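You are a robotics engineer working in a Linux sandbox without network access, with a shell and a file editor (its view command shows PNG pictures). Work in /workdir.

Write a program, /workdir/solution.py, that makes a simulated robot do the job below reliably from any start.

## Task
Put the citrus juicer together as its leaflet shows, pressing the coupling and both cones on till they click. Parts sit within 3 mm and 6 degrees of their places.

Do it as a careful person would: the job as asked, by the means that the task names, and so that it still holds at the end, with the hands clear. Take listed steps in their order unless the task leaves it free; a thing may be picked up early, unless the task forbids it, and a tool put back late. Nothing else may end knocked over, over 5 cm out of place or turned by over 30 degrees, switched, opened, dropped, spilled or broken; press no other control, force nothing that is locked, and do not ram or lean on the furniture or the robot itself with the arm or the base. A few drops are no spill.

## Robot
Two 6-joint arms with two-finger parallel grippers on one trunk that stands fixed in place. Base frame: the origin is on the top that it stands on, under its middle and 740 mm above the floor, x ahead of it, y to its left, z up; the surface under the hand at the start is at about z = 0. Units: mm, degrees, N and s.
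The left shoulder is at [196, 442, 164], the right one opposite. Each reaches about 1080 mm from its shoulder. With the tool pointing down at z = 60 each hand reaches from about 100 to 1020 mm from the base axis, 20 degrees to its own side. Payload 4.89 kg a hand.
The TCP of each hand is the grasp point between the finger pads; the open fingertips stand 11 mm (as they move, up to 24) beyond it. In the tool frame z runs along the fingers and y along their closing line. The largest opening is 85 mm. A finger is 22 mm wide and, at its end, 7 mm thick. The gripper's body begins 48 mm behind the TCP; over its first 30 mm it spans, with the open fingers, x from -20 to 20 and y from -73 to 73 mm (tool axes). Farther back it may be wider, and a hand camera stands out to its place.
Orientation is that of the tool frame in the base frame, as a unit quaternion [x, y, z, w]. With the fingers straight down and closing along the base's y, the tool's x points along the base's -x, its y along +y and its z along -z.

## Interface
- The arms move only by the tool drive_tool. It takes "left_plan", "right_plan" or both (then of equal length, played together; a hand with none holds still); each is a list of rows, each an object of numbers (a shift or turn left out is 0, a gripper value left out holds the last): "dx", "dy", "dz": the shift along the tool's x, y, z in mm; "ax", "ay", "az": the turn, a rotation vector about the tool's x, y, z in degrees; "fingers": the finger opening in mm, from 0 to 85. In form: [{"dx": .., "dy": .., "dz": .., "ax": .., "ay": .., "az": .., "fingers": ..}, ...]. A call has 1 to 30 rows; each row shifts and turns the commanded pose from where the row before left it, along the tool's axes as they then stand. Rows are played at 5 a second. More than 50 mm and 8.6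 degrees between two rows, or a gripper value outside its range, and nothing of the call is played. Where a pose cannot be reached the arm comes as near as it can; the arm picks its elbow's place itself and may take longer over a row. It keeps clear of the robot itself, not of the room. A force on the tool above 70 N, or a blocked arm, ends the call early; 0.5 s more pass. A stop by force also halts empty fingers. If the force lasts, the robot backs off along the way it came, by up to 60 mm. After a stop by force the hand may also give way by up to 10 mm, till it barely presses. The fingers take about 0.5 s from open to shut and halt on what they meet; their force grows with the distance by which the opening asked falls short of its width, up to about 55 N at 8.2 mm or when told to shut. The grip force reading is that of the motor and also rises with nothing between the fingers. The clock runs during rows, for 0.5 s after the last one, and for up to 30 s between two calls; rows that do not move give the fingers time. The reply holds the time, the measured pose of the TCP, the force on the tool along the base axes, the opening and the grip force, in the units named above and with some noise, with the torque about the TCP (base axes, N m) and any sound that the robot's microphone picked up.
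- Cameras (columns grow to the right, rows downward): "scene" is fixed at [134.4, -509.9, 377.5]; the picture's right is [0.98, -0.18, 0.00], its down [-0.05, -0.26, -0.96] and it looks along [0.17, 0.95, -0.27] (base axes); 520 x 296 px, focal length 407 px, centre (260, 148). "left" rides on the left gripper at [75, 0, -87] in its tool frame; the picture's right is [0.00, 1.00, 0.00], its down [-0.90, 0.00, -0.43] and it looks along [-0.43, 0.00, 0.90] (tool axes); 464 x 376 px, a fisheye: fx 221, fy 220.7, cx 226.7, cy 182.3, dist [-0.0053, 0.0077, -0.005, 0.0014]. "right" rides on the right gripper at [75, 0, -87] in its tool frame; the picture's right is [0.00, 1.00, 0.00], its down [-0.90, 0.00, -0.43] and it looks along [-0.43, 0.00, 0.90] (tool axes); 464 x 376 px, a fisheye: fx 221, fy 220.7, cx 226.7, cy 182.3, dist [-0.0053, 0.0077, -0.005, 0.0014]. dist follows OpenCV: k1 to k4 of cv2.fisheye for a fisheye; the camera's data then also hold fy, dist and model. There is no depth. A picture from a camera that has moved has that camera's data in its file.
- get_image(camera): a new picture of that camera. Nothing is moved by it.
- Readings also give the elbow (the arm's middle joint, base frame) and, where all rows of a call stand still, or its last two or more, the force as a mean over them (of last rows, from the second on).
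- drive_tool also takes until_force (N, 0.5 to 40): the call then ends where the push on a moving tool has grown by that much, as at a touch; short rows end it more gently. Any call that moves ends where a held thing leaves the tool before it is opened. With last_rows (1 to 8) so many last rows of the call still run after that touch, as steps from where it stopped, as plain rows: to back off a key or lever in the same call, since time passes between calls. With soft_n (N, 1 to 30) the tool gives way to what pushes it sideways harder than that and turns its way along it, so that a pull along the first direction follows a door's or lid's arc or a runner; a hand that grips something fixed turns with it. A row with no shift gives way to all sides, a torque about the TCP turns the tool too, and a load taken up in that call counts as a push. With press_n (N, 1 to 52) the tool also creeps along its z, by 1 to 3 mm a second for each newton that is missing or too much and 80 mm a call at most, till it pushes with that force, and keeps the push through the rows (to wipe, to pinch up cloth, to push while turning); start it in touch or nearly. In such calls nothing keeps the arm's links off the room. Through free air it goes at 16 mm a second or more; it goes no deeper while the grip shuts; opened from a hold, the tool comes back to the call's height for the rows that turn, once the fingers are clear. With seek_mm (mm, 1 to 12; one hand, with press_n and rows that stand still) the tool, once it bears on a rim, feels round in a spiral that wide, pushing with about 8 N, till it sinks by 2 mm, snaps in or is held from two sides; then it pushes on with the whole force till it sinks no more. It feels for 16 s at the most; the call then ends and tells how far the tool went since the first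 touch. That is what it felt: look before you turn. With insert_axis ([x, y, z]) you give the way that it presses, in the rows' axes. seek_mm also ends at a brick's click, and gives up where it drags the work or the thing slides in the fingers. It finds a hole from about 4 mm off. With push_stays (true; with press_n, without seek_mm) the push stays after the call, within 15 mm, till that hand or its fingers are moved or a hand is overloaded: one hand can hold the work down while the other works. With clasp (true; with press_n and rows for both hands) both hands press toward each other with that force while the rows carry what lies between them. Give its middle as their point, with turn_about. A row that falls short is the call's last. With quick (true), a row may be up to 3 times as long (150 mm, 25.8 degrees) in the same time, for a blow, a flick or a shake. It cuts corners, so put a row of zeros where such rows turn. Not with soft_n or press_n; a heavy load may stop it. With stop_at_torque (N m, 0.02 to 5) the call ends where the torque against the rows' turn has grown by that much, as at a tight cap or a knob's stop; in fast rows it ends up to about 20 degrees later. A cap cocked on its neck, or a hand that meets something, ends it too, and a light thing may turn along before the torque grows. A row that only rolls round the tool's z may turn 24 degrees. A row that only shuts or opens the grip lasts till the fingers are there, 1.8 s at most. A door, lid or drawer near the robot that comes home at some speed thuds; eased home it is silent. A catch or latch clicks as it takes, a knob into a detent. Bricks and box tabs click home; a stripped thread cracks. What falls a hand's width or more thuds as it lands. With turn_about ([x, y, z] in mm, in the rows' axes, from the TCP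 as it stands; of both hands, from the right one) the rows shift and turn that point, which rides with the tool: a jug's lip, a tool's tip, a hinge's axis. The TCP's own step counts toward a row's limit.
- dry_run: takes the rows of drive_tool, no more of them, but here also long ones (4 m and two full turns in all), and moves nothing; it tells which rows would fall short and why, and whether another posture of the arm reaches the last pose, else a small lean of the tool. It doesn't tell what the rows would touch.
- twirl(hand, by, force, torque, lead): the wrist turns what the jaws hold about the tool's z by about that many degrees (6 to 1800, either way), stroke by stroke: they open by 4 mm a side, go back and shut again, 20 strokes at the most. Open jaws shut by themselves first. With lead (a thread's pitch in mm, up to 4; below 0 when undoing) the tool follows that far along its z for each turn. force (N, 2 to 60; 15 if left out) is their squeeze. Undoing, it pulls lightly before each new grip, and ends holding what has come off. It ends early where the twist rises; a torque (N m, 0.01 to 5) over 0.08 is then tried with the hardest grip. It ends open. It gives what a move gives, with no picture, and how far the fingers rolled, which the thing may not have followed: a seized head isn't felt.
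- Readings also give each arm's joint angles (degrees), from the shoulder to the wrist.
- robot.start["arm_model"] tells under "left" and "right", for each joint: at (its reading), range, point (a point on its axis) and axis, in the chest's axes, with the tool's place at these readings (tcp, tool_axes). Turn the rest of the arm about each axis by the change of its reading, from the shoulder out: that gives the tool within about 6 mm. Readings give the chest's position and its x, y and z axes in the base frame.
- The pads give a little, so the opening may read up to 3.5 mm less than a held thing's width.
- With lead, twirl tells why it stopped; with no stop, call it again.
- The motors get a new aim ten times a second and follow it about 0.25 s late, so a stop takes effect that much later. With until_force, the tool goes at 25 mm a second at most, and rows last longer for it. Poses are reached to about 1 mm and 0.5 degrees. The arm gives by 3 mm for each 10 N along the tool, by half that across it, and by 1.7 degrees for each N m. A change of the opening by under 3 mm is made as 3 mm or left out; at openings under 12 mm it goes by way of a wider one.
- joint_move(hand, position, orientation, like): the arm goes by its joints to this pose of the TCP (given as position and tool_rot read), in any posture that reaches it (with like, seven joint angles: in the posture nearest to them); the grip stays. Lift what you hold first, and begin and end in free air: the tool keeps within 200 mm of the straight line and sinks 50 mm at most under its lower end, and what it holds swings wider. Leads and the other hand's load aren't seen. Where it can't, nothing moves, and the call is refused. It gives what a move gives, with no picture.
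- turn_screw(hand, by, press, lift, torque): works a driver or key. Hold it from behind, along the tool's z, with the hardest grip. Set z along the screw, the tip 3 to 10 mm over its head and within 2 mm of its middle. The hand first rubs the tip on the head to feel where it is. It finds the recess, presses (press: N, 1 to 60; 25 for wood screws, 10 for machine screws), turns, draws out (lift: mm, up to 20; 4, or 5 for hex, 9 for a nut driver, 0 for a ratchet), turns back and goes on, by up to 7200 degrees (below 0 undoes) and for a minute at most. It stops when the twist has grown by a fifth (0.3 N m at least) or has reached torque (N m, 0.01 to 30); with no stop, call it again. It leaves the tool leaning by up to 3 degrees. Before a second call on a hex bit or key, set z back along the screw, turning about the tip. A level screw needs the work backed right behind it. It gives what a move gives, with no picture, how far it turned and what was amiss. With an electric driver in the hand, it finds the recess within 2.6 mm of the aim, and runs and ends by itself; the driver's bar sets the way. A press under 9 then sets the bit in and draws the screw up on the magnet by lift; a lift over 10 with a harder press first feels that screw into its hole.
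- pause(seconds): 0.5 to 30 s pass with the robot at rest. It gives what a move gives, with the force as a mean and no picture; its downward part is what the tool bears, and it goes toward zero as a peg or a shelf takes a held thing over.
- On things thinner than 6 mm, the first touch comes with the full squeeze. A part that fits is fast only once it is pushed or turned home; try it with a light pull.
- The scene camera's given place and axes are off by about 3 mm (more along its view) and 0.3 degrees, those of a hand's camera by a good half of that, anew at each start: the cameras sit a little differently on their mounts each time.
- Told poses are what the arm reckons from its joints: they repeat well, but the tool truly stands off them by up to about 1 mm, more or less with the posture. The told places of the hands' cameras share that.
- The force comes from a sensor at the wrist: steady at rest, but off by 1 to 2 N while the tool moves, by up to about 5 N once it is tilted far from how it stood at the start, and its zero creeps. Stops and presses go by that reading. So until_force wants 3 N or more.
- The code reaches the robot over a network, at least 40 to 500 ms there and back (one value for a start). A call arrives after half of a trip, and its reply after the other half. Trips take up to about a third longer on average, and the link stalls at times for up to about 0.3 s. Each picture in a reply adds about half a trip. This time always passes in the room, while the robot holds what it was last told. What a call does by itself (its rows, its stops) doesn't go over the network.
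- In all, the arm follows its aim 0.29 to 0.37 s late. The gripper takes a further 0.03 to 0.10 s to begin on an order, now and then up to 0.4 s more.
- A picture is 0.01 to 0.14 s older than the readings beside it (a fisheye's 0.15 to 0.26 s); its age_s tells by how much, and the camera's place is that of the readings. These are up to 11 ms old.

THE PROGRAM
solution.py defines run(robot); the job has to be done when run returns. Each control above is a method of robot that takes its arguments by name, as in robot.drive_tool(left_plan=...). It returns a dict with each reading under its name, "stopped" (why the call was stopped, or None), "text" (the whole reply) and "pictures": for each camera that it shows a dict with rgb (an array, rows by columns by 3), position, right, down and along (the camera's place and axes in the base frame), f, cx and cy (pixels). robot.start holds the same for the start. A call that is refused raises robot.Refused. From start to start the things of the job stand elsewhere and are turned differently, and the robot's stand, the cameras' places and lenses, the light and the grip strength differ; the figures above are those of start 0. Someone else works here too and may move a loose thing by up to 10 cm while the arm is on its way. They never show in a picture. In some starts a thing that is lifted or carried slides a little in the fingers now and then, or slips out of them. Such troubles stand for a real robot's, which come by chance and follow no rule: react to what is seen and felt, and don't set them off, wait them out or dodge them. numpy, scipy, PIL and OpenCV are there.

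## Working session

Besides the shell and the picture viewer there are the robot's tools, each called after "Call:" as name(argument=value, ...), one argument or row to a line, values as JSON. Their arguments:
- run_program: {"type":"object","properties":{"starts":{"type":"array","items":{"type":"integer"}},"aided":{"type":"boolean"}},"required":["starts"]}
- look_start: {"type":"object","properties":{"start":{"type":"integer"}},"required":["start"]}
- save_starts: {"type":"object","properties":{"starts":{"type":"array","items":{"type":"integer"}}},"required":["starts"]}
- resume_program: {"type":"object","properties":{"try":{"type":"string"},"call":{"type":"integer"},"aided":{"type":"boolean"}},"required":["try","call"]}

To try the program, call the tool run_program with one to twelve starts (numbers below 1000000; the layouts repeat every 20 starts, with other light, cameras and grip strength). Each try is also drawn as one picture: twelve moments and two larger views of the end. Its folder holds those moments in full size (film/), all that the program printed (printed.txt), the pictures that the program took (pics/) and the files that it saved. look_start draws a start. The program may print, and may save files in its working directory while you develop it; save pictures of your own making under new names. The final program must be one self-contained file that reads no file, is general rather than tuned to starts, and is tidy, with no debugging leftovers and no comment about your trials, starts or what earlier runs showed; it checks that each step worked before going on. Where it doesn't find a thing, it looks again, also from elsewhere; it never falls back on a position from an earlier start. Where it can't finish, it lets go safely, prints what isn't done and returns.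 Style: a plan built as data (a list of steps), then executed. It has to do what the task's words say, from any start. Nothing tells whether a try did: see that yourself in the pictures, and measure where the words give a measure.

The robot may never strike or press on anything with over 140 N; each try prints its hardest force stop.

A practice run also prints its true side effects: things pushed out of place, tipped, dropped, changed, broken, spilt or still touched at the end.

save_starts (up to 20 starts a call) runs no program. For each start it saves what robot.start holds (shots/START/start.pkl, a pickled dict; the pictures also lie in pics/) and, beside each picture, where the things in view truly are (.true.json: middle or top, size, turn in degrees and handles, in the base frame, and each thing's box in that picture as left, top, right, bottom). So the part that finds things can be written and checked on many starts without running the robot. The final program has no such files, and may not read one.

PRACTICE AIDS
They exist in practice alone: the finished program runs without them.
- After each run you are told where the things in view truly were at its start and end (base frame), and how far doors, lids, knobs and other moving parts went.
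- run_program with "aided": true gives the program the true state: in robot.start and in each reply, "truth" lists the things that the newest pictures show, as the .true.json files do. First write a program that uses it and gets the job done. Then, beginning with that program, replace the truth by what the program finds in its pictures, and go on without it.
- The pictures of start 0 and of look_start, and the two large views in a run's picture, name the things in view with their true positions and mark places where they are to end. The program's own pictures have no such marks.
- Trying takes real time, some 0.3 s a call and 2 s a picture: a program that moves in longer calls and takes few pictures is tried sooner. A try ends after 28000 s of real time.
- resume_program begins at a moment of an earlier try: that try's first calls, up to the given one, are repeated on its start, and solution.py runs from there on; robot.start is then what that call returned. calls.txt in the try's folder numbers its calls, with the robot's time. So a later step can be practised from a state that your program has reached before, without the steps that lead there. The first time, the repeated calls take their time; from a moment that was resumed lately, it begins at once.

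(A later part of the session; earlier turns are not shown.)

```bash
cd /workdir; cat mk.sh; wc -l dev/*.py; cat dev/job.py
```

```text
#!/bin/bash
cd /workdir; CORE="dev/kin.py dev/motion.py dev/parts.py dev/plan.py dev/see.py dev/eyes.py dev/job.py"
if [ "$1" = final ]; then cat $CORE > solution.py; else cat $CORE dev/truth.py dev/aid.py ${1:-dev/exp.py} > solution.py; fi
python3 -c "import ast;ast.parse(open('solution.py').read())"; wc -l solution.py
    86 dev/aid.py
    16 dev/brief.py
    60 dev/env.py
     1 dev/exp.py
    39 dev/exp_dry.py
     4 dev/exp_look.py
    11 dev/exp_survey.py
   237 dev/eyes.py
    56 dev/geo.py
   294 dev/job.py
   175 dev/kin.py
    47 dev/lib0.py
    17 dev/looks.py
    76 dev/mech.py
   262 dev/motion.py
   134 dev/parts.py
     6 dev/pick.py
   104 dev/plan.py
    17 dev/reach.py
   246 dev/see.py
    67 dev/see_old.py
    17 dev/sheet.py
     6 dev/show.py
    10 dev/truth.py
    39 dev/tune.py
    13 dev/und.py
    25 dev/why.py
  2065 total


class Held(NamedTuple):
    hand: str
    part: Part
    grasp: Grasps


class Job(Eyes):
    def __init__(self, robot):
        super().__init__(robot)
        self.corrected = set()

    def approach(self, part):
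        """Brings a hand over the part until the plan and what the camera sees there agree."""
        looked = None
        for _ in range(6):
            if part in KEYS:
                self.orient(KEYS[part][0])
            self.orient(part)
            carry = self.choose(part)
            tool = compose(self.where[part], carry.grasp.tools)
            hover = raised(tool, 45, 45)
            if looked == carry.hand and max(apart(self.pose(looked), hover)) < 12:
                return carry
            self.reach(carry.hand, hover, carry.grasp.opening, [tool])
            self.locate(carry.hand, part)
            looked = carry.hand
        raise Trouble(f"the {part.name} keeps moving")

    def pick(self, part):
        hand, grasp, goal, to_seat = self.approach(part)
        self.line(hand, raised(compose(self.where[part], grasp.tools), 45), fingers=grasp.opening)
        if not self.track(self.stand_in(part), self.look(hand)):
            raise Trouble(f"the {part.name} has moved")
        pose = self.where[part]
        tool = compose(pose, grasp.tools)
        self.line(hand, raised(tool, 36))
        self.feel(hand, tool, 4)
        miss = (self.pose(hand)[0] - tool[0]) @ tool[1]
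        if np.linalg.norm(miss) < 3:
            self.grip(hand, 0)
        if abs(self.gap(hand) - grasp.width) > 3.5:
            self.grip(hand, grasp.opening)
            self.shift(hand, 80, 20)
            self.forget_turn(part)
            self.locate(hand, part)
            if part is SPINDLE and apart(pose, self.where[part])[0] < 3:
                self.search(part, pose[0])
            raise Trouble(f"the fingers didn't get hold of the {part.name}")
        grasp = grasp._replace(tools=compose(grasp.tools, (miss * [1, 0, 1], np.eye(3))))
        balls = balls_of(part)
        self.loads[hand] = np.column_stack([(balls[:, :3] - grasp.tools[0]) @ grasp.tools[1], balls[:, 3]])
        self.held = Held(hand, part, grasp)
        del self.room.posts[part]
        self.shift(hand, 32, 8)
        self.shift(hand, 78, 26)
        self.check_hold()
        return goal, to_seat

    def holds(self):
        return self.gap(self.held.hand) > self.held.grasp.width - 4

    def check_hold(self):
        if not self.holds():
            raise Trouble(f"the {self.held.part.name} slipped out of the fingers")

    def let_go(self, pose):
        hand, part, grasp = self.held
        self.grip(hand, grasp.width + 8)
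        self.loads[hand], self.held = (), None
        self.note(part, pose)
        self.clues.pop(part, None)
        self.shift(hand, 45, 12)

    def set_down(self, rest):
        hand, part, grasp = self.held
        tool = compose(rest, grasp.tools)
        self.reach(hand, raised(tool, 110), then=[tool])
        self.line(hand, raised(tool, 25), 25)
        self.feel(hand, raised(tool, -4), 2)
        self.check_hold()
        self.let_go(rest)

    def put_back(self):
        """Empties the hand: sets its part down on a free place, or notes where it fell."""
        hand, part, grasp = self.held
        self.grip(hand, 0)
        pose = compose(self.pose(hand), inverse(grasp.tools))
        if not self.holds():
            self.loads[hand], self.held = (), None
            self.where[part] = pose
            self.grip(hand, grasp.width + 8)
            return self.shift(hand, 50, 12)
        if self.room.from_things(pose[0][None, None], 0)[0] < 0:
            self.shift(hand, 90, 10)
        rests = [rest for spot in self.spots(part, self.where[part][0])[:60] for rest in self.resting_poses(part, spot)]
        if part is COUPLING:
            rests += [standing(*middle_of(part, rest)[:2], yaw_of(rest)) for rest in rests]
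        if part is SPINDLE:
            holder = self.where[HOLDER]
            rests = [standing(*holder[0][:2], yaw_of(holder) + yaw, HOLDER_FLOOR) for yaw in range(0, 360, 60)] + rests
        for rest in rests:
            if self.worth(hand, part, rest, grasp.only(None))[0] > -np.inf:
                return self.set_down(rest)
        raise Trouble(f"there is no place to put the {part.name} down")

    def retrieve(self, part):
        """Finds a part that has fallen: in the seat or the holder under it, or else on the bench."""
        fell = self.where[part][0]
        self.forget_turn(part)
        if part is SPINDLE and np.linalg.norm((fell - self.where[HOLDER][0])[:2]) < 5:
            return self.take_note(HOLDER, self.where[HOLDER])
        if np.linalg.norm((fell - self.where[BASE][0])[:2]) < (5 if part is SPINDLE else 30):
            self.note(part, standing(*self.where[BASE][0][:2], yaw_of(self.where[part]), part.seat))
            if part is SPINDLE or self.sight(part):
                return
            del self.room.posts[part]
        self.search(part, fell)

    def push(self, hand, limit, zero, depth):
        """Presses down in short steps, giving way to the side, until something clicks or the force reaches the limit."""
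        clicks, lowest = self.clicks, self.pose(hand)[0][2] - depth
        for _ in range(int(limit / 3 + depth)):
            force = self.force(hand) - zero
            if self.clicks > clicks or force[2] > limit or self.pose(hand)[0][2] < lowest:
                break
            position, axes = self.aims[hand]
            if self.follow(hand, [(position + np.append(0.1 * force[:2], -min(limit / 4, 1.5)), axes)]):
                break
        self.follow(hand, straight(self.aims[hand], raised(self.pose(hand), 0.2), 5))

    def sink(self, tool, zero):
        """Lowers the held part until it bears on something; returns how far it is short of its seat."""
        hand, part, _ = self.held
        position, axes = self.aims[hand]
        self.feel(hand, (np.append(position[:2], tool[0][2] - 4), axes), min(part.bears / 4, 2.5))
        self.check_hold()
        short = self.pose(hand)[0][2] - tool[0][2]
        if short > 1.5:
            self.push(hand, min(part.bears, 10), zero, short + 1)
        return self.pose(hand)[0][2] - tool[0][2]

    def wiggle(self, tool, zero):
        """Turns the spindle to and fro under a light push until its hexagon drops in."""
        hand, part, grasp = self.held
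        start = self.pose(hand)
        spindle = compose(raised(start, -2), inverse(grasp.tools))
        for angle in (*range(0, 36, 5), *range(28, -36, -7), -21, -14, -7, 0):
            pose = compose((spindle[0], rz(angle) @ spindle[1]), grasp.tools)
            if self.slack(hand, self.arms[hand].joints(*pose), self.gap(hand), skip=self.fitted)[0] > -3:
                self.line(hand, pose)
            if self.pose(hand)[0][2] < start[0][2] - 1.2:
                break
        return self.sink(tool, zero)

    def tap_about(self, tool, zero, entered):
        """Taps the held part down at places ever farther from the aim until it goes in."""
        hand, part, _ = self.held
        rim = self.pose(hand)[0][2]
        for count in range(1, 45):
            rim = max(rim, self.pose(hand)[0][2])
            above = max(rim, tool[0][2] + part.entry - part.seat) + 2
            spot = tool[0] + 0.5 * math.sqrt(count) * rz(137.5 * count)[:, 0]
            stops = [(self.aims[hand][0], above)] * 2 + [(spot, above)] * 2 + [(spot, rim + 0.5)] + [(spot, rim - 1.3)] * 2
            self.follow(hand, [(np.append(place[:2], height), tool[1]) for place, height in stops])
            self.check_hold()
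            if self.pose(hand)[0][2] < rim - 0.7 and self.sink(tool, zero) < entered:
                break
        return self.pose(hand)[0][2] - tool[0][2]

    def insert(self, seat):
        """Puts the held part into its seat; tells whether it clicked."""
        hand, part, grasp = self.held
        host = BASKET if BASKET in self.fitted else BASE
        if not self.sight(host, [hand], seat[1] @ grasp.tools[1]):
            self.search(host, self.where[host][0])
        if np.linalg.norm((self.where[host][0] - seat[0])[:2]) > 10:
            raise Trouble("the juicer has moved")
        seat = np.append(self.where[host][0][:2], part.seat), seat[1]
        tool = compose(seat, grasp.tools)
        clear = max(done.seat + done.height for done in self.fitted) + 14 - part.seat
        self.reach(hand, raised(tool, max(clear, 70)), then=[tool])
        self.line(hand, raised(tool, clear), 25)
        self.settle(hand)
        self.check_hold()
        zero, clicks, entered = self.force(hand), self.clicks, 0.65 * (part.entry - part.seat)
        self.line(hand, raised(tool, clear - 2))
        self.feel(hand, raised(tool, part.entry - part.seat + 4), 4)
        short = self.sink(tool, zero)
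        if part is SPINDLE and entered < short < 14.5:
            short = self.wiggle(tool, zero)
        if short > entered:
            short = self.tap_about(tool, zero, entered)
        if part.click_at and self.clicks == clicks and short < entered:
            self.push(hand, part.bears, zero, short + 6)
        if not -3.5 < short < (entered if part.click_at else min(entered, 4)):
            self.line(hand, raised(self.pose(hand), clear + 20 - short), 10)
            raise Trouble(f"the {part.name} didn't go in")
        self.let_go((seat[0], compose(self.pose(hand), inverse(grasp.tools))[1] if part is SPINDLE else seat[1]))
        return self.clicks > clicks

    def press_home(self, part):
        """Presses on the part's top with the fingertips until it clicks."""
        gap, height = part.click_at
        presses = upright_grasps((0, 0, height), range(0, 360, 15), part.leans, gap, False)
        tools = compose(self.where[part], presses.tools)
        worth = {hand: self.room_for(hand, tools, gap, [part, *self.fitted]) - presses.prices - self.detour(hand, tools)
                 - np.linalg.norm(self.pose(hand)[0] - self.where[part][0]) / 30 for hand in HANDS}
        hand = max(HANDS, key=lambda hand: worth[hand].max())
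        tool = pick_out(tools, worth[hand].argmax())
        self.reach(hand, raised(tool, 45), gap, [tool])
        self.settle(hand)
        zero, clicks = self.force(hand), self.clicks
        self.line(hand, raised(tool, 18))
        self.feel(hand, raised(tool, -4), 2.5)
        self.push(hand, 55, zero, 12)
        self.shift(hand, 45)
        if self.clicks == clicks:
            raise Trouble(f"the {part.name} didn't click")

    def check_seat(self, part):
        """Looks whether the part sits in the juicer; one that is a little off is set once more."""
        seat = self.where[part]
        view = self.sight(self.stand_in(part))
        if view is None:
            del self.room.posts[part]
        if view is None or abs(self.where[part][0][2] - part.seat) > 1:
            raise Trouble(f"the {part.name} isn't in its seat")
        if not part.click_at and part not in self.corrected:
            distance, angle = apart(seat, self.where[part])
            if distance > 3.5 or angle > 4.5:
                self.corrected.add(part)
                raise Trouble(f"the {part.name} sits askew")

    def fit(self, part):
        for _ in range(10):
            try:
                if self.held:
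                    self.put_back()
                if part not in self.room.posts:
                    self.retrieve(part)
                goal, to_seat = self.pick(part)
                if not to_seat:
                    self.set_down(goal)
                    continue
                if not self.insert(goal) and part.click_at:
                    self.press_home(part)
                self.check_seat(part)
                self.fitted.append(part)
                if part is COUPLING:
                    self.forget_turn(part)
                return
            except Trouble as trouble:
                print(f"Trying again: {trouble}.")
        raise Trouble(f"the {part.name} couldn't be fitted")

    def stand_clear(self):
        if self.held:
            self.put_back()
        for hand in HANDS:
            if self.pose(hand)[0][2] < 260:
                self.travel(hand, raised(self.pose(hand), 260 - self.pose(hand)[0][2]))


PLAN = [
    ("find the parts", Job.survey),
    ("press the drive coupling onto the motor base", Job.fit, COUPLING),
    ("put the drive spindle into the coupling", Job.fit, SPINDLE),
    ("set the juice pitcher on the base", Job.fit, PITCHER),
    ("hang the pulp basket into the pitcher", Job.fit, BASKET),
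    ("lay the pulp control ring into the basket", Job.fit, RING),
    ("press the lime cone onto the spindle", Job.fit, LIME),
    ("press the lemon cone onto the lime cone", Job.fit, LEMON),
    ("put the dust cover on", Job.fit, COVER),
]


def run(robot):
    job = Job(robot)
    left = list(PLAN)
    try:
        while left:
            _, step, *arguments = left[0]
            step(job, *arguments)
            left.pop(0)
    except (Trouble, robot.Refused) as trouble:
        print(f"Stopped: {trouble}.")
    try:
        job.stand_clear()
    except (Trouble, robot.Refused) as trouble:
        print(f"The hands aren't clear: {trouble}.")
    for words, *_ in left:
        print(f"Not done: {words}.")
```

```bash
cd /workdir; cat dev/eyes.py; cat dev/aid.py
```

```text
STATIONS = (("right", -280), ("right", -100), *(("left", y) for y in (80, 250, 420, 590, 760, 880)))


def body_of(part, pose):
    return placed(pose, np.vstack([body for body, _ in LOOKS[part].outlines]))


def refine(part, views, pose, shift, swing):
    """The part's pose on its level that fits the views best, and its match."""
    spans = np.column_stack([shift * pose[1][:2], np.zeros((2, 3))])
    if part is HOLDER or is_lying(pose):
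        spans = np.vstack([spans, [0, 0, 0, *(swing * pose[1][2])]])
    return fit(views, LOOKS[part].outlines, pose, spans, part.height / 2 * UP)


def guesses(part, x, y, level):
    if part is SPINDLE:
        return [lying(part, x, y, yaw) for yaw in range(0, 360, 60)]
    if part is COUPLING:
        return [standing(x, y), *(lying(part, x, y, yaw) for yaw in (0, 60, 120))]
    return [standing(x, y, yaw, level) for yaw in ((0, 60, 120) if part is HOLDER else (0,))]


class Eyes(Planner):
    def __init__(self, robot):
        super().__init__(robot)
        self.held = None
        self.latest, self.mounts = {}, {}
        self.clues = {}
        self.oriented = set()

    def calibrate(self, hand, picture, tool):
        """Finds where the camera truly sits on the gripper from how the open fingers show in its picture."""
        told = (picture["position"] - tool[0]) @ tool[1]
        pads, score = fit([View(picture, tool, told)], PADS, tool, np.eye(3, 6) * 7)
        self.mounts[hand] = told - (score > 0.45) * (pads[0] - tool[0]) @ tool[1]

    def viewfinder(self, hand):
        """The hand's latest view, less what its fingers and its load hide."""
        view = View(*self.latest[hand], self.mounts[hand])
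        for body in finger_bodies(self.gap(hand)):
            view.hide(placed(view.tool, body))
        if self.held and self.held.hand == hand and self.held.part is not PITCHER:
            pose = compose(view.tool, inverse(self.held.grasp.tools))
            view.hide(1.06 * (body_of(self.held.part, pose) - pose[0]) + pose[0])
        return view

    def look(self, hand):
        self.settle(hand)
        self.latest[hand] = self.listen(self.robot.get_image(camera=hand))["pictures"][hand], self.pose(hand)
        if hand not in self.mounts:
            self.calibrate(hand, *self.latest[hand])
        view = self.viewfinder(hand)
        centres, radii = joined([*self.shape(hand)[:5], *self.shape(self.other(hand)), (MAST[None, :, :3], MAST[:, 3])])
        view.hide_balls(centres[0], radii)
        if self.room.leaflet:
            view.hide(self.room.leaflet_body())
        return view

    def vantages(self, hand, points, toward, distances, axes, count=3000):
        """Tool poses from which the hand's camera sees the points from about that side, each with a price."""
        middle, ways = points.mean(axis=0), unit(toward + self.random.normal(0, 0.3, (count, 3)))
        distance = self.random.uniform(*distances, count)
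        if axes is None:
            spin, lean = self.random.uniform((0, -45), (360, 45), (count, 2)).T
            axes = turn(spin[:, None] * UP) @ turn(lean[:, None] * [0, 1, 0]) @ DOWN
        axes = np.broadcast_to(axes, (count, 3, 3))
        tools = middle + distance[:, None] * ways - axes @ self.mounts[hand], axes
        view = self.viewfinder(hand)
        in_view = placed(view.tool, (points[::len(points) // 24 + 1] - tools[0][:, None]) @ axes)
        aside = np.linalg.norm(view.project(in_view.mean(axis=1)) - view.centre, axis=-1)
        shown = view.sees(in_view).mean(axis=-1)
        joints = self.arms[hand].joints(*tools)
        prices = (30 * (1 - shown) + aside / 60 + distance / 25 + np.degrees(np.arccos(np.minimum(ways @ toward, 1))) / 4
                  + np.abs(joints - self.joints(hand)) @ [1, 1, 1, 0.5, 0.5, 0.3] / 50)
        fair = np.flatnonzero((shown > 0.6) & np.isfinite(prices))
        sightlines = middle + np.linspace(25, 150, 12)[:, None] * ways[fair, None]
        clear, height = self.margins(hand, joints[fair], self.gap(hand), self.loads[hand], partner=False)
        fair = fair[(clear > 8) & (height > HEADROOM - 20) & (self.room.from_things(sightlines, 0) > 0)]
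        return [(prices[i], hand, pick_out(tools, i)) for i in fair]

    def inspect(self, points, toward, distances, hands=HANDS, axes=None):
        """A view of the points from about that side, or None where no hand gets there."""
        options = [option for hand in hands if hand in self.mounts for option in self.vantages(hand, points, unit(toward), distances, axes)]
        for _, hand, tool in sorted(options, key=lambda option: option[0])[:4]:
            if self.travel(hand, tool):
                return self.look(hand)
        return None

    def survey(self):
        """Looks along the bench for the wall, the leaflet and the parts."""
        for hand in HANDS:
            self.line(hand, (np.maximum(self.pose(hand)[0], [-np.inf, -np.inf, 340]), DOWN), fingers=85)
        self.room.wall = max(self.room.wall, self.pose("left")[0][1] + 130)
        views = []
        for hand, y in STATIONS:
            station = np.array([370.0, y, 330]), ry(12) @ DOWN
            if self.slack(hand, self.arms[hand].joints(*station), 85, partner=False)[0] >= 0 and self.travel(hand, station):
                views.append(self.look(hand))
                edge, score = bench_edge(views)
                self.room.wall = edge + 10 if score > 0.3 else max(self.room.wall, y + 330)
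        front, middle, score = leaflet_place(views, self.room.wall - 10)
        if score < 0.5:
            raise Trouble("the leaflet isn't to be seen")
        self.room.leaflet, self.room.right_end = (front, middle), self.room.wall - 960
        for view in views:
            view.hide(self.room.leaflet_body())
        for part in [part for part in LOOKS if part is not SPINDLE and not self.find(part, views)]:
            self.search(part, np.array([350, middle, 0]))

    def take_note(self, part, pose):
        """Notes a measured pose; what stands in or on the part goes with it."""
        if part in self.fitted and part in self.where and np.linalg.norm(pose[0] - self.where[part][0]) > 6:
            for other in self.fitted:
                if other is not part:
                    self.note(other, (np.append(pose[0][:2], other.seat), self.where[other][1]))
                self.forget_turn(other)
        self.note(part, pose)
        if part is HOLDER:
            self.note(SPINDLE, raised(pose, HOLDER_FLOOR))

    def forget_turn(self, part):
        self.oriented.discard(part)
        self.clues.pop(part, None)

    def track(self, part, view):
        """Measures the part near its noted place; tells whether it is there."""
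        pose, score = refine(part, [view], self.where[part], 8, 12)
        if score > LOOKS[part].enough:
            self.take_note(part, pose)
            self.weigh(part, [view])
        return score > LOOKS[part].enough

    def find(self, part, views):
        """Seeks the part all over the views; tells whether it was found."""
        level = part.seat if part in self.fitted else 0.0
        xs, ys = np.arange(40, 625, CELL), np.arange(self.room.wall - 945, self.room.wall - 20, CELL)
        others = self.fitted if part in self.fitted else (part, SPINDLE)
        found = []
        for x, y, strength in sightings(views, LOOKS[part].spot, xs, ys, level, 6):
            place = np.array([[x, y, level + 1]])
            near = sorted((view for view in views if view.sees(place)[0]), key=lambda view: np.linalg.norm(view.camera[0] - place))[:3]
            from_arms = min(math.dist(arm.root[:2], (x, y)) for arm in self.arms.values())
            if near and strength > 0.35 and from_arms > 110 and self.room.from_things(place[None], 0, others)[0] > -4:
                fits = [refine(part, near, guess, 8, 35) for guess in guesses(part, x, y, level)]
                found += [(score + 0.2 * strength, pose, near) for pose, score in fits if score > LOOKS[part].enough]
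        if found:
            _, pose, near = max(found, key=lambda entry: entry[0])
            self.forget_turn(part)
            self.take_note(part, pose)
            self.weigh(part, near)
        return bool(found)

    def search(self, part, near):
        """Looks for a part that has gone astray, from near where it was lost outward."""
        places = box((230, 430), np.arange(self.room.wall - 150, self.room.right_end + 50, -170), [0])
        for place in [near * [1, 1, 0], *sorted(places, key=lambda place: np.linalg.norm(place - near))]:
            view = self.inspect(place + circle(80, 0), UP, (250, 340))
            if view and self.find(part, [view]):
                return
        raise Trouble(f"the {part.name} isn't to be seen")

    def stand_in(self, part):
        """The bright spindle hardly shows when it stands, so it is measured by what it stands in."""
        if part is not SPINDLE or is_lying(self.where[part]):
            return part
        return HOLDER if self.where[part][0][2] < HOLDER.height else BASE

    def sight(self, part, hands=HANDS, axes=None):
        """Measures the part from above its noted place; returns the view that showed it."""
        for _ in range(3):
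            view = self.inspect(body_of(part, self.where[part]), UP, (170, 290), hands, axes)
            if view and (self.track(part, view) or self.find(part, [view])):
                return view
        return None

    def locate(self, hand, part):
        """Measures the part from where the hand stands; where it isn't to be seen, it is sought."""
        part = self.stand_in(part)
        view = self.look(hand)
        if not self.track(part, view) and not self.find(part, [view]):
            self.search(part, self.where[part][0])

    def weigh(self, part, views):
        """Adds what the views show of the part's turn to the earlier clues."""
        if not LOOKS[part].marks or part is BASE and part in self.oriented:
            return
        position = self.where[part][0]
        news = sum(lettering(view, position) if part is BASE else bearings(view, LOOKS[part].marks, position) for view in views)
        total, count = self.clues[part] = news + 0.7 * self.clues.get(part, 0)
        score = total / (count + 20)
        best = score.argmax()
        rivals = score[np.abs(wrap(YAWS - YAWS[best])) > (70 if part is BASE else 14)]
        sure = score[best] - rivals.max(initial=0) > 0.08 and count[best] > 30
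        if sure or part not in self.oriented:
            self.note(part, (position, rz(YAWS[best])))
        if sure:
            self.oriented.add(part)

    def orient(self, part):
        """Looks at the part from more sides till it is known how it is turned."""
        tried = np.zeros(len(YAWS))
        for attempt in range(7):
            if part in self.oriented:
                break
            if part is COUPLING:
                self.read_coupling(attempt)
            elif LOOKS[part].marks:
                total, count = self.clues.get(part, np.zeros((2, len(YAWS))))
                hope = (total - 0.15 * count) / (count + 20) - tried
                pose = self.where[part][0], rz(YAWS[(hope + ndimage.uniform_filter1d(hope, 45, mode="wrap") / 10).argmax()])
                tried += 0.1 * (np.abs(wrap(YAWS - yaw_of(pose))) < 30)
                view = self.inspect(placed(pose, LOOKS[part].marks[0][0]), pose[1] @ LOOKS[part].facing, (170, 280))
                if view and not self.track(part, view) and not self.sight(part):
                    self.search(part, pose[0])
        self.oriented.add(part)

    def read_coupling(self, attempt):
        """Looks into an end of the coupling to tell the hexagon socket from the round bore."""
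        pose = self.where[COUPLING]
        if pose[1][2, 2] < -0.5 or is_lying(pose) and attempt % 2:
            pose = compose(pose, end_for_end(COUPLING))
        view = self.inspect(placed(pose, circle(12, 30)), pose[1][:, 2] + 0.6 * UP, (135, 210))
        if view is None:
            return
        seen, score = fit([view], LOOKS[COUPLING].outlines, pose, np.eye(2, 6) * 5)
        socket, hexagon = fit([view], SOCKET, seen, [[1.5, 0, 0, 0, 0, 0], [0, 1.5, 0, 0, 0, 0], [0, 0, 0, 0, 0, 30]])
        bore = fit([view], BORE, seen, np.eye(2, 6) * 1.5)[1]
        if score < 0.4:
            if not self.sight(COUPLING):
                self.search(COUPLING, pose[0])
        elif abs(hexagon - bore) > 0.15:
            pose = pose if is_lying(pose) else (pose[0], socket[1])
            self.note(COUPLING, pose if hexagon > bore or COUPLING in self.fitted else compose(pose, end_for_end(COUPLING)))
            self.oriented.add(COUPLING)


# ---------------- development logging (not part of the final program)
import pickle,sys,traceback,time as _time
class Dev(Job):
    def __init__(s,robot):
        super().__init__(robot); s.T={}; s.shots=[]; s.seen=set(); s.truth(robot.start); s.depth=0; s.stack=[]
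    def say(s,*a): print('%4.0f'%s.state['time_s'],' '*s.depth,*a)
    def truth(s,r):
        s.seen={t['name'] for t in r.get('truth') or []}
        for t in r.get('truth') or []: s.T[t['name']]=t
    def listen(s,r):
        if r.get('heard'): s.say('heard',r['heard'])
        if r.get('stopped') and 'as much as was asked' not in r['stopped']: s.say('STOPPED',r['stopped'][:170])
        if r.get('pictures'): s.truth(r)
        return super().listen(r)
    def look(s,h):
        v=super().look(h)
        s.shots.append(dict(tag=' '.join(s.stack),hand=h,pic=s.latest[h][0],mount=s.mounts[h],shown=np.packbits(v.shown),truth=dict(s.T),seen=s.seen,fitted=[p.name for p in s.fitted],
            where={p.name:q for p,q in s.where.items()},held=s.held and (s.held[1].name,s.held[2].tools),state={k:v for k,v in s.state.items() if k not in('pictures','truth','text')}))
        s.say('look',len(s.shots)-1,h[0],v.camera[0].round())
        return v
    def err(s,part):
        q=s.where.get(part)
        if q is None: return ''
        m=middle_of(part,q); out='at %s yaw %.0f%s'%(m.round(1),yaw_of(q),' lying' if is_lying(q) else '')
        if TN[part] in s.seen:
            t=truepose(s.T,part); d=m-middle_of(part,t); a=wrap(yaw_of(q)-yaw_of(t))
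            out+=' ERR %s yaw %.0f tilt %s'%(d.round(1),a,s.T[TN[part]]['tilt'])
        return out
    def follow(s,h,poses,fingers=None,**o):
        r=super().follow(h,poses,fingers,**o)
        if s.stack and s.stack[-1].split(':')[0] in('push','tap_about','wiggle','sink'): s.say('.',s.pose(h)[0].round(1),s.force(h),s.gap(h))
        return r
    def grip(s,h,g):
        super().grip(h,g); s.say('grip',h[0],g,'->',s.gap(h),s.pose(h)[0].round(1),s.force(h))
    def route(s,h,*a):
        r=super().route(h,*a)
        if r is None: s.say('NOROUTE',h,np.round(a[0]),np.round(a[1]),s.margins(h,[a[0],a[1]],*a[2:]).round().tolist(),'other',s.joints(s.other(h)))
        return r
    def in_reach(s,*a):
        r=super().in_reach(*a)
        if not r: s.say('OUT OF REACH')
        return r
    def choose(s,part):
        c=super().choose(part); t=compose(s.where[part],c.grasp.tools)
        s.say('choose',c.hand,'seat' if c.to_seat else 'stage %s'%c.goal[0].round(),'lean %.0f'%math.degrees(math.acos(min(1,-t[1][2,2]))),'w',c.grasp.width); return c
def _wrap(name,after=None):
    f=getattr(Job,name)
    def g(s,*a,**k):
        part=next((x for x in a if isinstance(x,Part)),None) or (s.held and name in('insert','put_back','set_down') and s.held.part) or None
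        if not after: s.say(name,part.name if part else '')
        s.stack.append(name+(':'+part.name.split()[-2 if part in (LIME,LEMON) else -1] if part else '')); s.depth+=1
        try: r=f(s,*a,**k)
        finally: s.stack.pop(); s.depth-=1
        if after: s.say(name,part.name if part else '',after(s,part,r,a))
        return r
    setattr(Dev,name,g)
for n in 'fit pick insert press_home put_back set_down retrieve search check_seat push wiggle tap_about'.split(): _wrap(n)
_scores=[]
_fit=fit
def fit(*a,**k):
    r=_fit(*a,**k); _scores.append(round(float(r[1]),2)); return r
_wrap('track',lambda s,p,r,a:f'{r} {_scores[-1]} '+s.err(p))
_wrap('find',lambda s,p,r,a:f'{r} '+s.err(p))
_wrap('orient',lambda s,p,r,a:s.err(p))
_wrap('read_coupling',lambda s,p,r,a:f'{_scores[-3:]} {COUPLING in s.oriented} '+s.err(COUPLING))
_wrap('calibrate',lambda s,p,r,a:f'{_scores[-1]} {s.mounts[a[0]].round(1)}')
_wrap('sink',lambda s,p,r,a:'short %.1f'%r)
_wrap('inspect',lambda s,p,r,a:'' if r else 'NO VANTAGE')
_wrap('survey',lambda s,p,r,a:f'wall {s.room.wall} leaflet {s.room.leaflet}')
_wrap('make_room',lambda s,p,r,a:'' if r else 'NO ROOM')
_say=Dev.say
Dev.say=lambda s,*a:None if a[0] in('make_room','inspect') and not a[-1] else _say(s,*a)
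def devrun(robot,body):
    out=sys.stdout; sys.stdout=open('log.txt','w',buffering=1); np.set_printoptions(suppress=True,linewidth=200)
    job=Dev(robot); t0=_time.process_time()
    try: body(job); print('DONE')
    except Trouble as e: print('TROUBLE',e)
    except Exception: print(traceback.format_exc())
    finally:
        print('cpu %.0f'%(_time.process_time()-t0)); pickle.dump(job.shots,open('shots.pkl','wb')); sys.stdout=out
def whole(job):
    try:
        for _,step,*a in PLAN: getattr(job,step.__name__)(*a)
    finally: job.stand_clear()
```

```bash
cd /workdir; cat dev/see.py; cat dev/parts.py
```

```text
# Tints: weights of red, green and blue that set a part off from what lies behind it.
LIGHT, DARK = (0.33, 0.33, 0.33), (-0.33, -0.33, -0.33)
ORANGE, BLUE = (0.7, 0.0, -0.7), (-0.7, 0.0, 0.7)
YELLOW, GREEN = (-0.2, 0.8, -0.6), (-0.5, 0.8, -0.3)


class Look(NamedTuple):
    spot: tuple             # colour, radius and height by which the part is spotted from above
    outlines: list          # convex bodies, each with its tint (None where either side may be the lighter one)
    enough: float           # the match of the outlines from which on the part counts as seen
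    marks: list = ()        # outlines that tell how it is turned
    facing: tuple = ()      # the side from which the marks show best


# Colours: ranges of hue, saturation and brightness, in shares of the bench's colour.
ANY = (-999, 999)
GREENISH = (75, 135), (0.3, 9), ANY
LOOKS = {
    BASKET: Look((None, 60.5, 25.5), [(lathe((62.6, 25.7)), LIGHT), (lathe((59.5, 25.5)), DARK), (lathe((6.8, 7.4)), DARK)], 0.17),
    BASE: Look((None, 52, 67.5), [(lathe((58, 5), (57.2, 54), (54.2, 67.5)), LIGHT), (lathe((54.2, 67.5)), LIGHT),
                                  (lathe((50.1, 67)), DARK)], 0.21, [(box((-28, 28), (-58,), (24, 38)), DARK)], (0, -1, 0.65)),
    RING: Look((((5, 33), (0.2, 9), ANY), 44, 2), [(lathe((44.7, 0), (44.7, 3)), ORANGE), (lathe((11.2, 1.5)), BLUE)], 0.5,
               [(box((35.5, 41), (-8, 8), (2, 22)), None), (box((36, 41), (-8, 8), (21,)), LIGHT)], (-0.3, 0, 1)),
    LEMON: Look((((38, 64), (0.5, 9), ANY), 27, 14), [(lathe((28, 0), (27.3, 13), (22, 26), (13.6, 38), (2, 46)), YELLOW)], 0.55),
    LIME: Look((GREENISH, 20, 10), [(lathe((21.5, 0), (21.8, 2), (16.2, 18), (10.8, 27), (1.8, 34)), YELLOW)], 0.55),
    COVER: Look((GREENISH, 11, 58), [(lathe((10.5, 49), (10.2, 63.5)), GREEN)], 0.5),
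    HOLDER: Look((((22, 58), (0.14, 0.5), (0.5, 9)), 25, 16),
                 [(box((-28, 28), (-22, 22), (0, 18)), ORANGE), (box((-28, 28), (-22, 22), (18,)), None)], 0.4),
    COUPLING: Look(((ANY, (-9, 0.45), (-9, 0.65)), 13, 13), [(lathe((10.6, 0), (10.6, 30)), DARK)], 0.55),
    PITCHER: Look((None, 56.5, 59.5), [(lathe((58.3, 59.5)), LIGHT), (lathe((54.8, 59.5)), DARK), (lathe((48.3, 2.5)), LIGHT),
                                       (lathe((15.2, 39.3)), LIGHT), (lathe((11.7, 39.3)), DARK)], 0.14,
                  [(box((55, 82), (-3.5, 3.5), (13, 19.5)), LIGHT), (box((55, 91), (-2.5, 2.5), (12, 56)), LIGHT)], (0.3, 0.3, 1)),
    SPINDLE: Look((None, 5, 10), [(lathe((4, 0), (5, 16), (5, 40), (3, 54)), LIGHT)], 0.5)}
SOCKET, BORE = [(circle(6.9, 30, 6) @ rz(30), DARK)], [(lathe((4, 30)), DARK)]
PADS = [*((box((-9.6, 10.7), (side * 42.2, side * 44.4), (-27.2, 7.7)), DARK) for side in (-1, 1)),
        *((box((10.7,), (side * 44.4, side * 49.6), (-27.2, 7.7)), None) for side in (-1, 1))]


def outline(eye, points, spacing=2.5):
    """Evenly spaced points along the edge of a convex body as it is seen from the eye."""
    ahead = unit(points.mean(axis=0) - eye)
    rays = points - eye
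    flat = rays @ np.linalg.svd([ahead])[2][1:].T / np.maximum(rays @ ahead, 1)[:, None]
    hull = cv2.convexHull((flat * 1000).astype(np.float32), returnPoints=False)[:, 0]
    hull = np.append(hull, hull[0])
    length = np.append(0, np.cumsum(np.linalg.norm(np.diff(flat[hull], axis=0), axis=1))) * np.linalg.norm(points.mean(axis=0) - eye)
    at = np.linspace(0, length[-1], int(np.clip(length[-1] / spacing, 16, 90)), endpoint=False)
    return np.stack([np.interp(at, length, points[hull, axis]) for axis in range(3)], axis=-1)


def placed(pose, points):
    return pose[0][..., None, :] + points @ np.swapaxes(pose[1], -1, -2)


def finger_bodies(gap):
    tip, half = tip_reach(gap), gap / 2
    sizes = ((12, half - 0.5, half + 8, tip - 40, tip + 1), (14, half + 5, half + 15, tip - 50, tip - 14),
             (19, half, half + 32, tip - 70, tip - 41), (22, 0, 78, -82, -48))
    return [box((-wide, wide), side * np.linspace(inner, outer, 4), (back, front))
            for side in (-1, 1) for wide, inner, outer, back, front in sizes]


class View:
    """A hand camera's picture, the pose that it was taken from, and where in it nothing is in the way."""

    def __init__(self, picture, tool, mount):
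        self.rgb = cv2.GaussianBlur(picture["rgb"].astype(np.float32), (0, 0), 0.9)
        self.tool = tool
        self.camera = tool[0] + tool[1] @ mount, np.array([picture[key] for key in ("right", "down", "along")]).T
        self.focal, self.centre = np.array([picture["f"], picture["fy"]]), np.array([picture["cx"], picture["cy"]])
        self.bend = [*picture["dist"][::-1], 1.0]
        rows, columns = np.indices(self.rgb.shape[:2])
        self.shown = (np.hypot(columns - self.centre[0], rows - self.centre[1]) < 1.04 * self.focal[0]).astype(np.uint8)
        self.shown[[0, 1, -2, -1]] = self.shown[:, [0, 1, -2, -1]] = 0
        self.fields = {}

    def project(self, points):
        local = (points - self.camera[0]) @ self.camera[1]
        off = np.maximum(np.hypot(local[..., 0], local[..., 1]), 1e-9)
        angle = np.arctan2(off, local[..., 2])
        bent = angle * np.polyval(self.bend, np.minimum(angle, 1.3) ** 2)
        return local[..., :2] * (bent / off)[..., None] * self.focal + self.centre

    def sample(self, image, pixels):
        flat = np.asarray(pixels, np.float32).reshape(-1, pixels.shape[-2], 2)
        return cv2.remap(image, flat, None, cv2.INTER_LINEAR).reshape(pixels.shape[:-1] + image.shape[2:])

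    def sees(self, points):
        return self.sample(self.shown, self.project(points)) > 0

    def hide(self, points):
        cv2.fillPoly(self.shown, [self.project(outline(self.camera[0], points)).round().astype(np.int32)], 0)

    def hide_balls(self, centres, radii):
        for centre, radius in zip(centres, radii):
            ray = centre - self.camera[0]
            if np.linalg.norm(ray) > radius + 20 and unit(ray) @ self.camera[1][:, 2] > 0:
                self.hide(centre + circle(1.1 * radius, 0, 12)[:, :2] @ np.linalg.svd([ray])[2][1:])

    def slopes(self, tint):
        """The picture's gradient toward a tint, scaled so that all clear edges are about equally strong."""
        if tint not in self.fields:
            level = np.sqrt(self.rgb + 4) @ np.float32(tint)
            field = np.dstack([cv2.Scharr(level, -1, 1, 0), cv2.Scharr(level, -1, 0, 1)])
            size = np.linalg.norm(field, axis=-1)
            grain = np.percentile(size[self.shown > 0], 35)
            self.fields[tint] = field / (cv2.dilate(size, np.ones((5, 5))) + 3 * grain)[..., None]
        return self.fields[tint]

    def from_above(self, image, xs, ys, height=0.0):
        """The image as it would lie on a level plane, and how much each cell of that plane counts."""
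        points = box(xs, ys, [height]).reshape(len(xs), len(ys), 3)
        pixels = self.project(points)
        steep = (self.camera[0][2] - height) / np.linalg.norm(points - self.camera[0], axis=-1)
        return self.sample(image, pixels), np.float32(self.sample(self.shown, pixels) * np.maximum(steep - 0.45, 0))

    def tones(self):
        """The picture in shares of the bench's own colour, which takes the light and the camera's cast out of it."""
        if "tones" not in self.fields:
            colours, weights = self.from_above(self.rgb, np.arange(120, 500, 10), self.camera[0][1] + np.arange(-400, 400, 10))
            self.fields["tones"] = self.rgb / np.median(colours[weights >= 0.5 * weights.max()] + 1, axis=0)
        return self.fields["tones"]

    def likeness(self, colour):
        """How much each pixel is of a colour (ranges of hue, saturation and brightness), or else of a light line."""
        if colour is None:
            level = np.sqrt(self.rgb.mean(axis=-1))
            ridge = level - cv2.GaussianBlur(level, (0, 0), 1.5)
            return np.tanh(ridge / (3 * np.median(np.abs(ridge[self.shown > 0]))))
        values = cv2.cvtColor(self.tones(), cv2.COLOR_RGB2HSV)
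        low, high = np.float32(colour).T
        return np.clip(0.5 + np.minimum(values - low, high - values) / np.float32([10, 0.08, 0.2]), 0, 1).min(axis=-1)

    def matches(self, looks, pose, moves):
        """How well the outlines lie on edges of the picture after each small move, and how many of their points show."""
        total, count = np.zeros(len(moves[0])), 0
        for body, tint in looks:
            points = outline((self.camera[0] - pose[0]) @ pose[1], body)
            pixels = self.project(placed(pose, points))
            normals = unit(np.roll(pixels, -1, axis=0) - np.roll(pixels, 1, axis=0))[:, ::-1] * [1, -1]
            normals *= -np.sign(((pixels - pixels.mean(axis=0)) * normals).sum())
            seen = self.sample(self.shown, pixels) > 0
            if seen.any():
                moved = self.project(placed(compose(pose, moves), points[seen]))
                along = (self.sample(self.slopes(tint or LIGHT), moved) * normals[seen]).sum(axis=-1)
                total += (along if tint else 1.3 * np.abs(along) - 0.3).sum(axis=-1)
                count += seen.sum()
        return total, count


STILL = np.zeros((1, 3)), np.eye(3)[None]


def match(views, looks, pose, moves=STILL):
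    totals, counts = zip(*(view.matches(looks, pose, moves) for view in views))
    return sum(totals) / (sum(counts) + 5)


def fit(views, looks, pose, spans, pivot=np.zeros(3)):
    """Shifts and turns a pose within the spans (rows of a shift and a turn in its own axes) till its outlines match."""
    spans = np.array(spans, float)
    nearest = min(np.linalg.norm(view.camera[0] - pose[0]) / view.focal[0] for view in views)
    size = max(np.linalg.norm(body - pivot, axis=1).max() for body, _ in looks)
    reach = np.linalg.norm(spans[:, :3], axis=1) + size * np.radians(np.linalg.norm(spans[:, 3:], axis=1))
    counts = np.ceil(reach / (1.5 * nearest)).astype(int)
    for _ in range(4):
        steps = box(*(np.linspace(-1, 1, 2 * count + 1) for count in counts)) @ spans
        turns = turn(steps[:, 3:])
        moves = steps[:, :3] + pivot - turns @ pivot, turns
        scores = match(views, looks, pose, moves)
        pose = compose(pose, pick_out(moves, scores.argmax()))
        spans, counts = 1.1 * spans / counts[:, None], np.full(len(spans), 2)
    return pose, scores.max()


CELL = 3.0


def mosaic(views, image_of, xs, ys, height=0.0):
    flat = [view.from_above(image_of(view), xs, ys, height) for view in views]
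    return sum(cue * weight for cue, weight in flat) / (sum(weight for _, weight in flat) + 0.02)


def sightings(views, spot, xs, ys, level, count=4):
    """The likeliest places of a spot (colour, radius, height) above a level: a disc of the colour, or a ring of edges."""
    colour, radius, height = spot
    offsets = CELL * np.arange(-int(radius / CELL) - 6, int(radius / CELL) + 7)
    distance = np.hypot(offsets, offsets[:, None])
    inside = np.abs(distance - radius) < 2 if colour is None else distance < radius
    around = np.abs(distance - radius - (7 if colour is None else 11)) < 4
    cue = mosaic(views, lambda view: view.likeness(colour), xs, ys, level + height)
    score = cv2.filter2D(cue, -1, inside / inside.sum() - around / around.sum())
    peaks = np.argwhere(score >= cv2.dilate(score, np.ones((15, 15))))
    peaks = sorted(peaks, key=lambda peak: -score[tuple(peak)])[:count]
    return [(xs[i], ys[j], score[i, j]) for i, j in peaks]


def bench_edge(views):
    """Where the dark joint between the bench and the wall on the left runs, if it shows."""
    xs, ys = np.arange(130, 560, CELL), np.arange(400, 1300, CELL)
    total, count = np.zeros((2, len(ys)))
    for view in views:
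        light, weight = view.from_above(view.tones().mean(axis=-1), xs, ys)
        weight = cv2.erode(weight, np.ones((1, 11)))
        dip = np.minimum(np.roll(light, 4, axis=1), np.roll(light, -4, axis=1)) - light
        total += (weight * np.clip(dip / 0.06, -1, 1)).sum(axis=0)
        count += weight.sum(axis=0)
    score = total / (count + 3)
    return ys[score.argmax()], score.max()


def leaflet_place(views, edge):
    """The front edge and the middle of the white leaflet that stands behind the parts."""
    xs, ys = np.arange(420, 640, CELL), np.arange(edge - 800, edge, CELL)
    light = mosaic(views, lambda view: view.tones().min(axis=-1), xs, ys)
    step = np.clip(np.roll(light, -2, axis=0) - np.roll(light, 2, axis=0), 0, 0.3) / 0.3
    step = cv2.dilate(step, np.ones((3, 1)))[3:-3]
    along = np.abs(CELL * np.arange(-85, 86))
    score = ndimage.correlate1d(step, np.where(along < 210, 1.0, -1.0) / (420 / CELL), axis=1, mode="constant")
    i, j = np.unravel_index(score.argmax(), score.shape)
    return xs[i + 3], ys[j], score[i, j]


YAWS = np.arange(0, 360, 2.0)


def bearings(view, marks, position):
    """For each yaw, how well an upright part's marks match, and how many of their points show."""
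    moves = np.zeros((5, 3)), turn(YAWS[:5, None] * UP) @ rz(-YAWS[2])
    result = np.zeros((2, len(YAWS)))
    for first in range(0, len(YAWS), 5):
        result[0, first:first + 5], result[1, first:first + 5] = view.matches(marks, (position, rz(YAWS[first + 2])), moves)
    return result


def lettering(view, position):
    """The same for the dark brand name on the band round the motor base."""
    rings = np.stack([circle(57.8, height, len(YAWS)) for height in (24, 29.5, 32.5, 38)]) @ rz(90)
    rays = view.camera[0] - position - rings[1]
    sharpness = (unit(rays) * unit(rings[1] * [1, 1, 0])).sum(axis=-1) * view.focal[0] / np.linalg.norm(rays, axis=-1)
    weight = view.sees(position + rings).all(axis=0) * np.clip(4 * sharpness - 1.2, 0, 1)
    light = view.sample(view.rgb, view.project(position + rings)).mean(axis=-1) + 1
    dark = np.clip((1 - light[1:3].mean(axis=0) / light[[0, 3]].min(axis=0)) / 0.12, 0, 1)
    return 40 * ndimage.uniform_filter1d([weight * (2 * dark - 1), weight], 29, mode="wrap")


@dataclass(frozen=True)
class Part:
    name: str
    posts: tuple            # (offset along its x, radius, height) of the cylinders that enclose it
    seat: float = 0.0       # height of its foot in the finished juicer
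    entry: float = 0.0      # height of its foot where it first meets the parts below
    width: float = 0.0      # across the place where it is gripped
    grip_at: float = 0.0    # height of the fingers' lowest corner on it
    leans: tuple = (0,)     # how far the tool may lean on it
    bears: float = 9.0      # the push that it takes without shifting in the fingers
    click_at: tuple = ()    # finger opening and height at which it is pressed home

    @property
    def radius(self):
        return max(abs(offset) + radius for offset, radius, _ in self.posts)

    @property
    def height(self):
        return max(height for *_, height in self.posts)


BASE = Part("motor base", ((0, 58, 68), (0, 4, 74)))
HOLDER = Part("spindle holder", ((-10, 29, 18), (10, 29, 18)))
COUPLING = Part("drive coupling", ((0, 11, 30),), 62, 74, 22, 8, (0, 15, 30, 45), 45, (8, 30))
SPINDLE = Part("drive spindle", ((0, 6.5, 54),), 76, 92, 13, 22, (0, 10, 20, 30, 40, 50))
PITCHER = Part("juice pitcher", ((0, 58, 60), (76, 14, 56), (-62, 9, 60)), 62, 92, 30, 22, (0, 8, 16, 24))
BASKET = Part("pulp basket", ((0, 63, 26),), 106, 116, 22, 2.8, (0, 6, 12, 18))
RING = Part("pulp control ring", ((0, 45, 3), (38, 10, 23)), 109, 114, 6, 15, (0, 10, 20, 30, 40), 3.5)
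LIME = Part("lime cone", ((0, 22, 18), (0, 15, 34)), 116, 130, 36, 3, (0, 10, 20, 30, 38, 45), 20, (12, 31))
LEMON = Part("lemon cone", ((0, 28, 26), (0, 20, 46)), 119, 135, 56, 3, (0, 10, 20, 30, 38, 45), 20, (16, 42))
COVER = Part("dust cover", ((0, 58, 32), (0, 45, 48), (0, 11, 64)), 124, 132, 21, 52, (0, 10, 20, 30, 40))

# The part whose turn a part takes on in the juicer, and the turn after which it sits the same.
KEYS = {SPINDLE: (COUPLING, 60), PITCHER: (BASE, 360), RING: (PITCHER, 360)}
FINGER_HALF = 11.0
HOLDER_FLOOR = 4.0


def standing(x, y, yaw=0.0, height=0.0):
    return np.array([x, y, height], float), rz(yaw)


def lying(part, x, y, yaw):
    """A part on its side, with its middle at x, y and its top facing yaw."""
    axes = rz(yaw) @ np.array([[0.0, 0, 1], [0, -1, 0], [1, 0, 0]])
    return np.array([x, y, part.radius]) - part.height / 2 * axes[:, 2], axes


def end_for_end(part):
    return part.height * UP, np.diag([1.0, -1.0, -1.0])


def is_lying(pose):
    return abs(pose[1][2, 2]) < 0.5


def yaw_of(pose):
    return heading_of(pose[1][:, 2 if is_lying(pose) else 0])


def middle_of(part, pose):
    return pose[0] + part.height / 2 * pose[1][:, 2]


def posts_of(part, pose):
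    if is_lying(pose):
        return [(*(pose[0] + share * part.height * pose[1][:, 2])[:2], part.radius + 3, 2 * part.radius) for share in (0.2, 0.5, 0.8)]
    foot = middle_of(part, pose)[2] - part.height / 2
    return [(*(pose[0] + offset * pose[1][:, 0])[:2], radius, foot + height) for offset, radius, height in part.posts]


def balls_of(part):
    balls = []
    for offset, radius, height in part.posts:
        size = min(radius, max(height / 2, 14))
        for level in np.linspace(min(size, height / 2), max(height - size, height / 2), 1 + (height > 2.2 * size)):
            balls += [(*point, 1.15 * size) for point in circle(radius - size, level, 10 if radius > size else 1) + [offset, 0, 0]]
    return np.array(balls)


def tool_on(point, azimuth, lean, gap):
    """The tool pose whose finger ends straddle the upright through point and come down to its height."""
    axes = rz(azimuth) @ ry(lean) @ DOWN
    inset = FINGER_HALF * max(0.0, 1 - abs(lean) / 45)
    on_pad = [-np.sign(lean) * (FINGER_HALF - inset), 0, tip_reach(gap)]
    return point + UP * inset * math.sin(math.radians(abs(lean))) - axes @ on_pad, axes


class Grasps(NamedTuple):
    tools: tuple            # tool poses in the part's frame
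    prices: np.ndarray
    width: float
    seats: bool             # whether the part can be fitted in this grasp, or only be moved

    @property
    def opening(self):
        return self.width + 14

    def only(self, index):
        return self._replace(tools=pick_out(self.tools, index), prices=self.prices[index])


def upright_grasps(point, azimuths, leans, width, seats):
    choices = [(azimuth, lean) for lean in sorted({*leans, *np.negative(leans)}) for azimuth in azimuths]
    return Grasps(stacked([tool_on(np.array(point, float), azimuth, lean, width) for azimuth, lean in choices]),
                  np.array([12 * abs(lean) / max(leans) + (lean < 0) for _, lean in choices]), width, seats)


def side_grasps(part, tilts, seats):
    """Grasps round a lying part; tilted toward its top, they let the hand stand it up."""
    tools = []
    for tilt in tilts:
        depth = (part.radius - 1 - FINGER_HALF * abs(math.sin(math.radians(tilt)))) / math.cos(math.radians(tilt))
        for flip in (0, 180):
            axes = ry(90 - tilt) @ DOWN @ rz(flip)
            tools.append(((16 if part is COUPLING else 25) * UP - axes[:, 2] * (tip_reach(part.width) - depth), axes))
    return Grasps(stacked(tools), np.abs(np.repeat(tilts, 2) - tilts[0]) / 3, part.width, seats)


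def grasps_of(part, pose):
    if is_lying(pose):
        ends = upright_grasps((0, 0, 2), (90, 270), (0, 10, 20, 30, 40, 48), part.height, False)
        return [side_grasps(part, (45, 38, 52, 31, 59), True), side_grasps(part, (0, 15, -15, 30, -30, 45, -45), False),
                ends._replace(tools=compose(inverse(lying(part, 0, 0, 0)), ends.tools), prices=ends.prices + 5)]
    if part is RING:
        return [upright_grasps((38, 0, 15), (90, 270), part.leans, part.width, True),
                upright_grasps((38, 0, 7), (90, 270), part.leans, part.width, False),
                upright_grasps((38, 0, 7), (0, 180), part.leans, 20, False)]
    around = upright_grasps((0, 0, part.grip_at), range(0, 360, 15), part.leans, part.width, True)
    if pose[1][2, 2] < 0:
        return [around._replace(tools=compose(end_for_end(part), around.tools), seats=False)]
    return [around]
```

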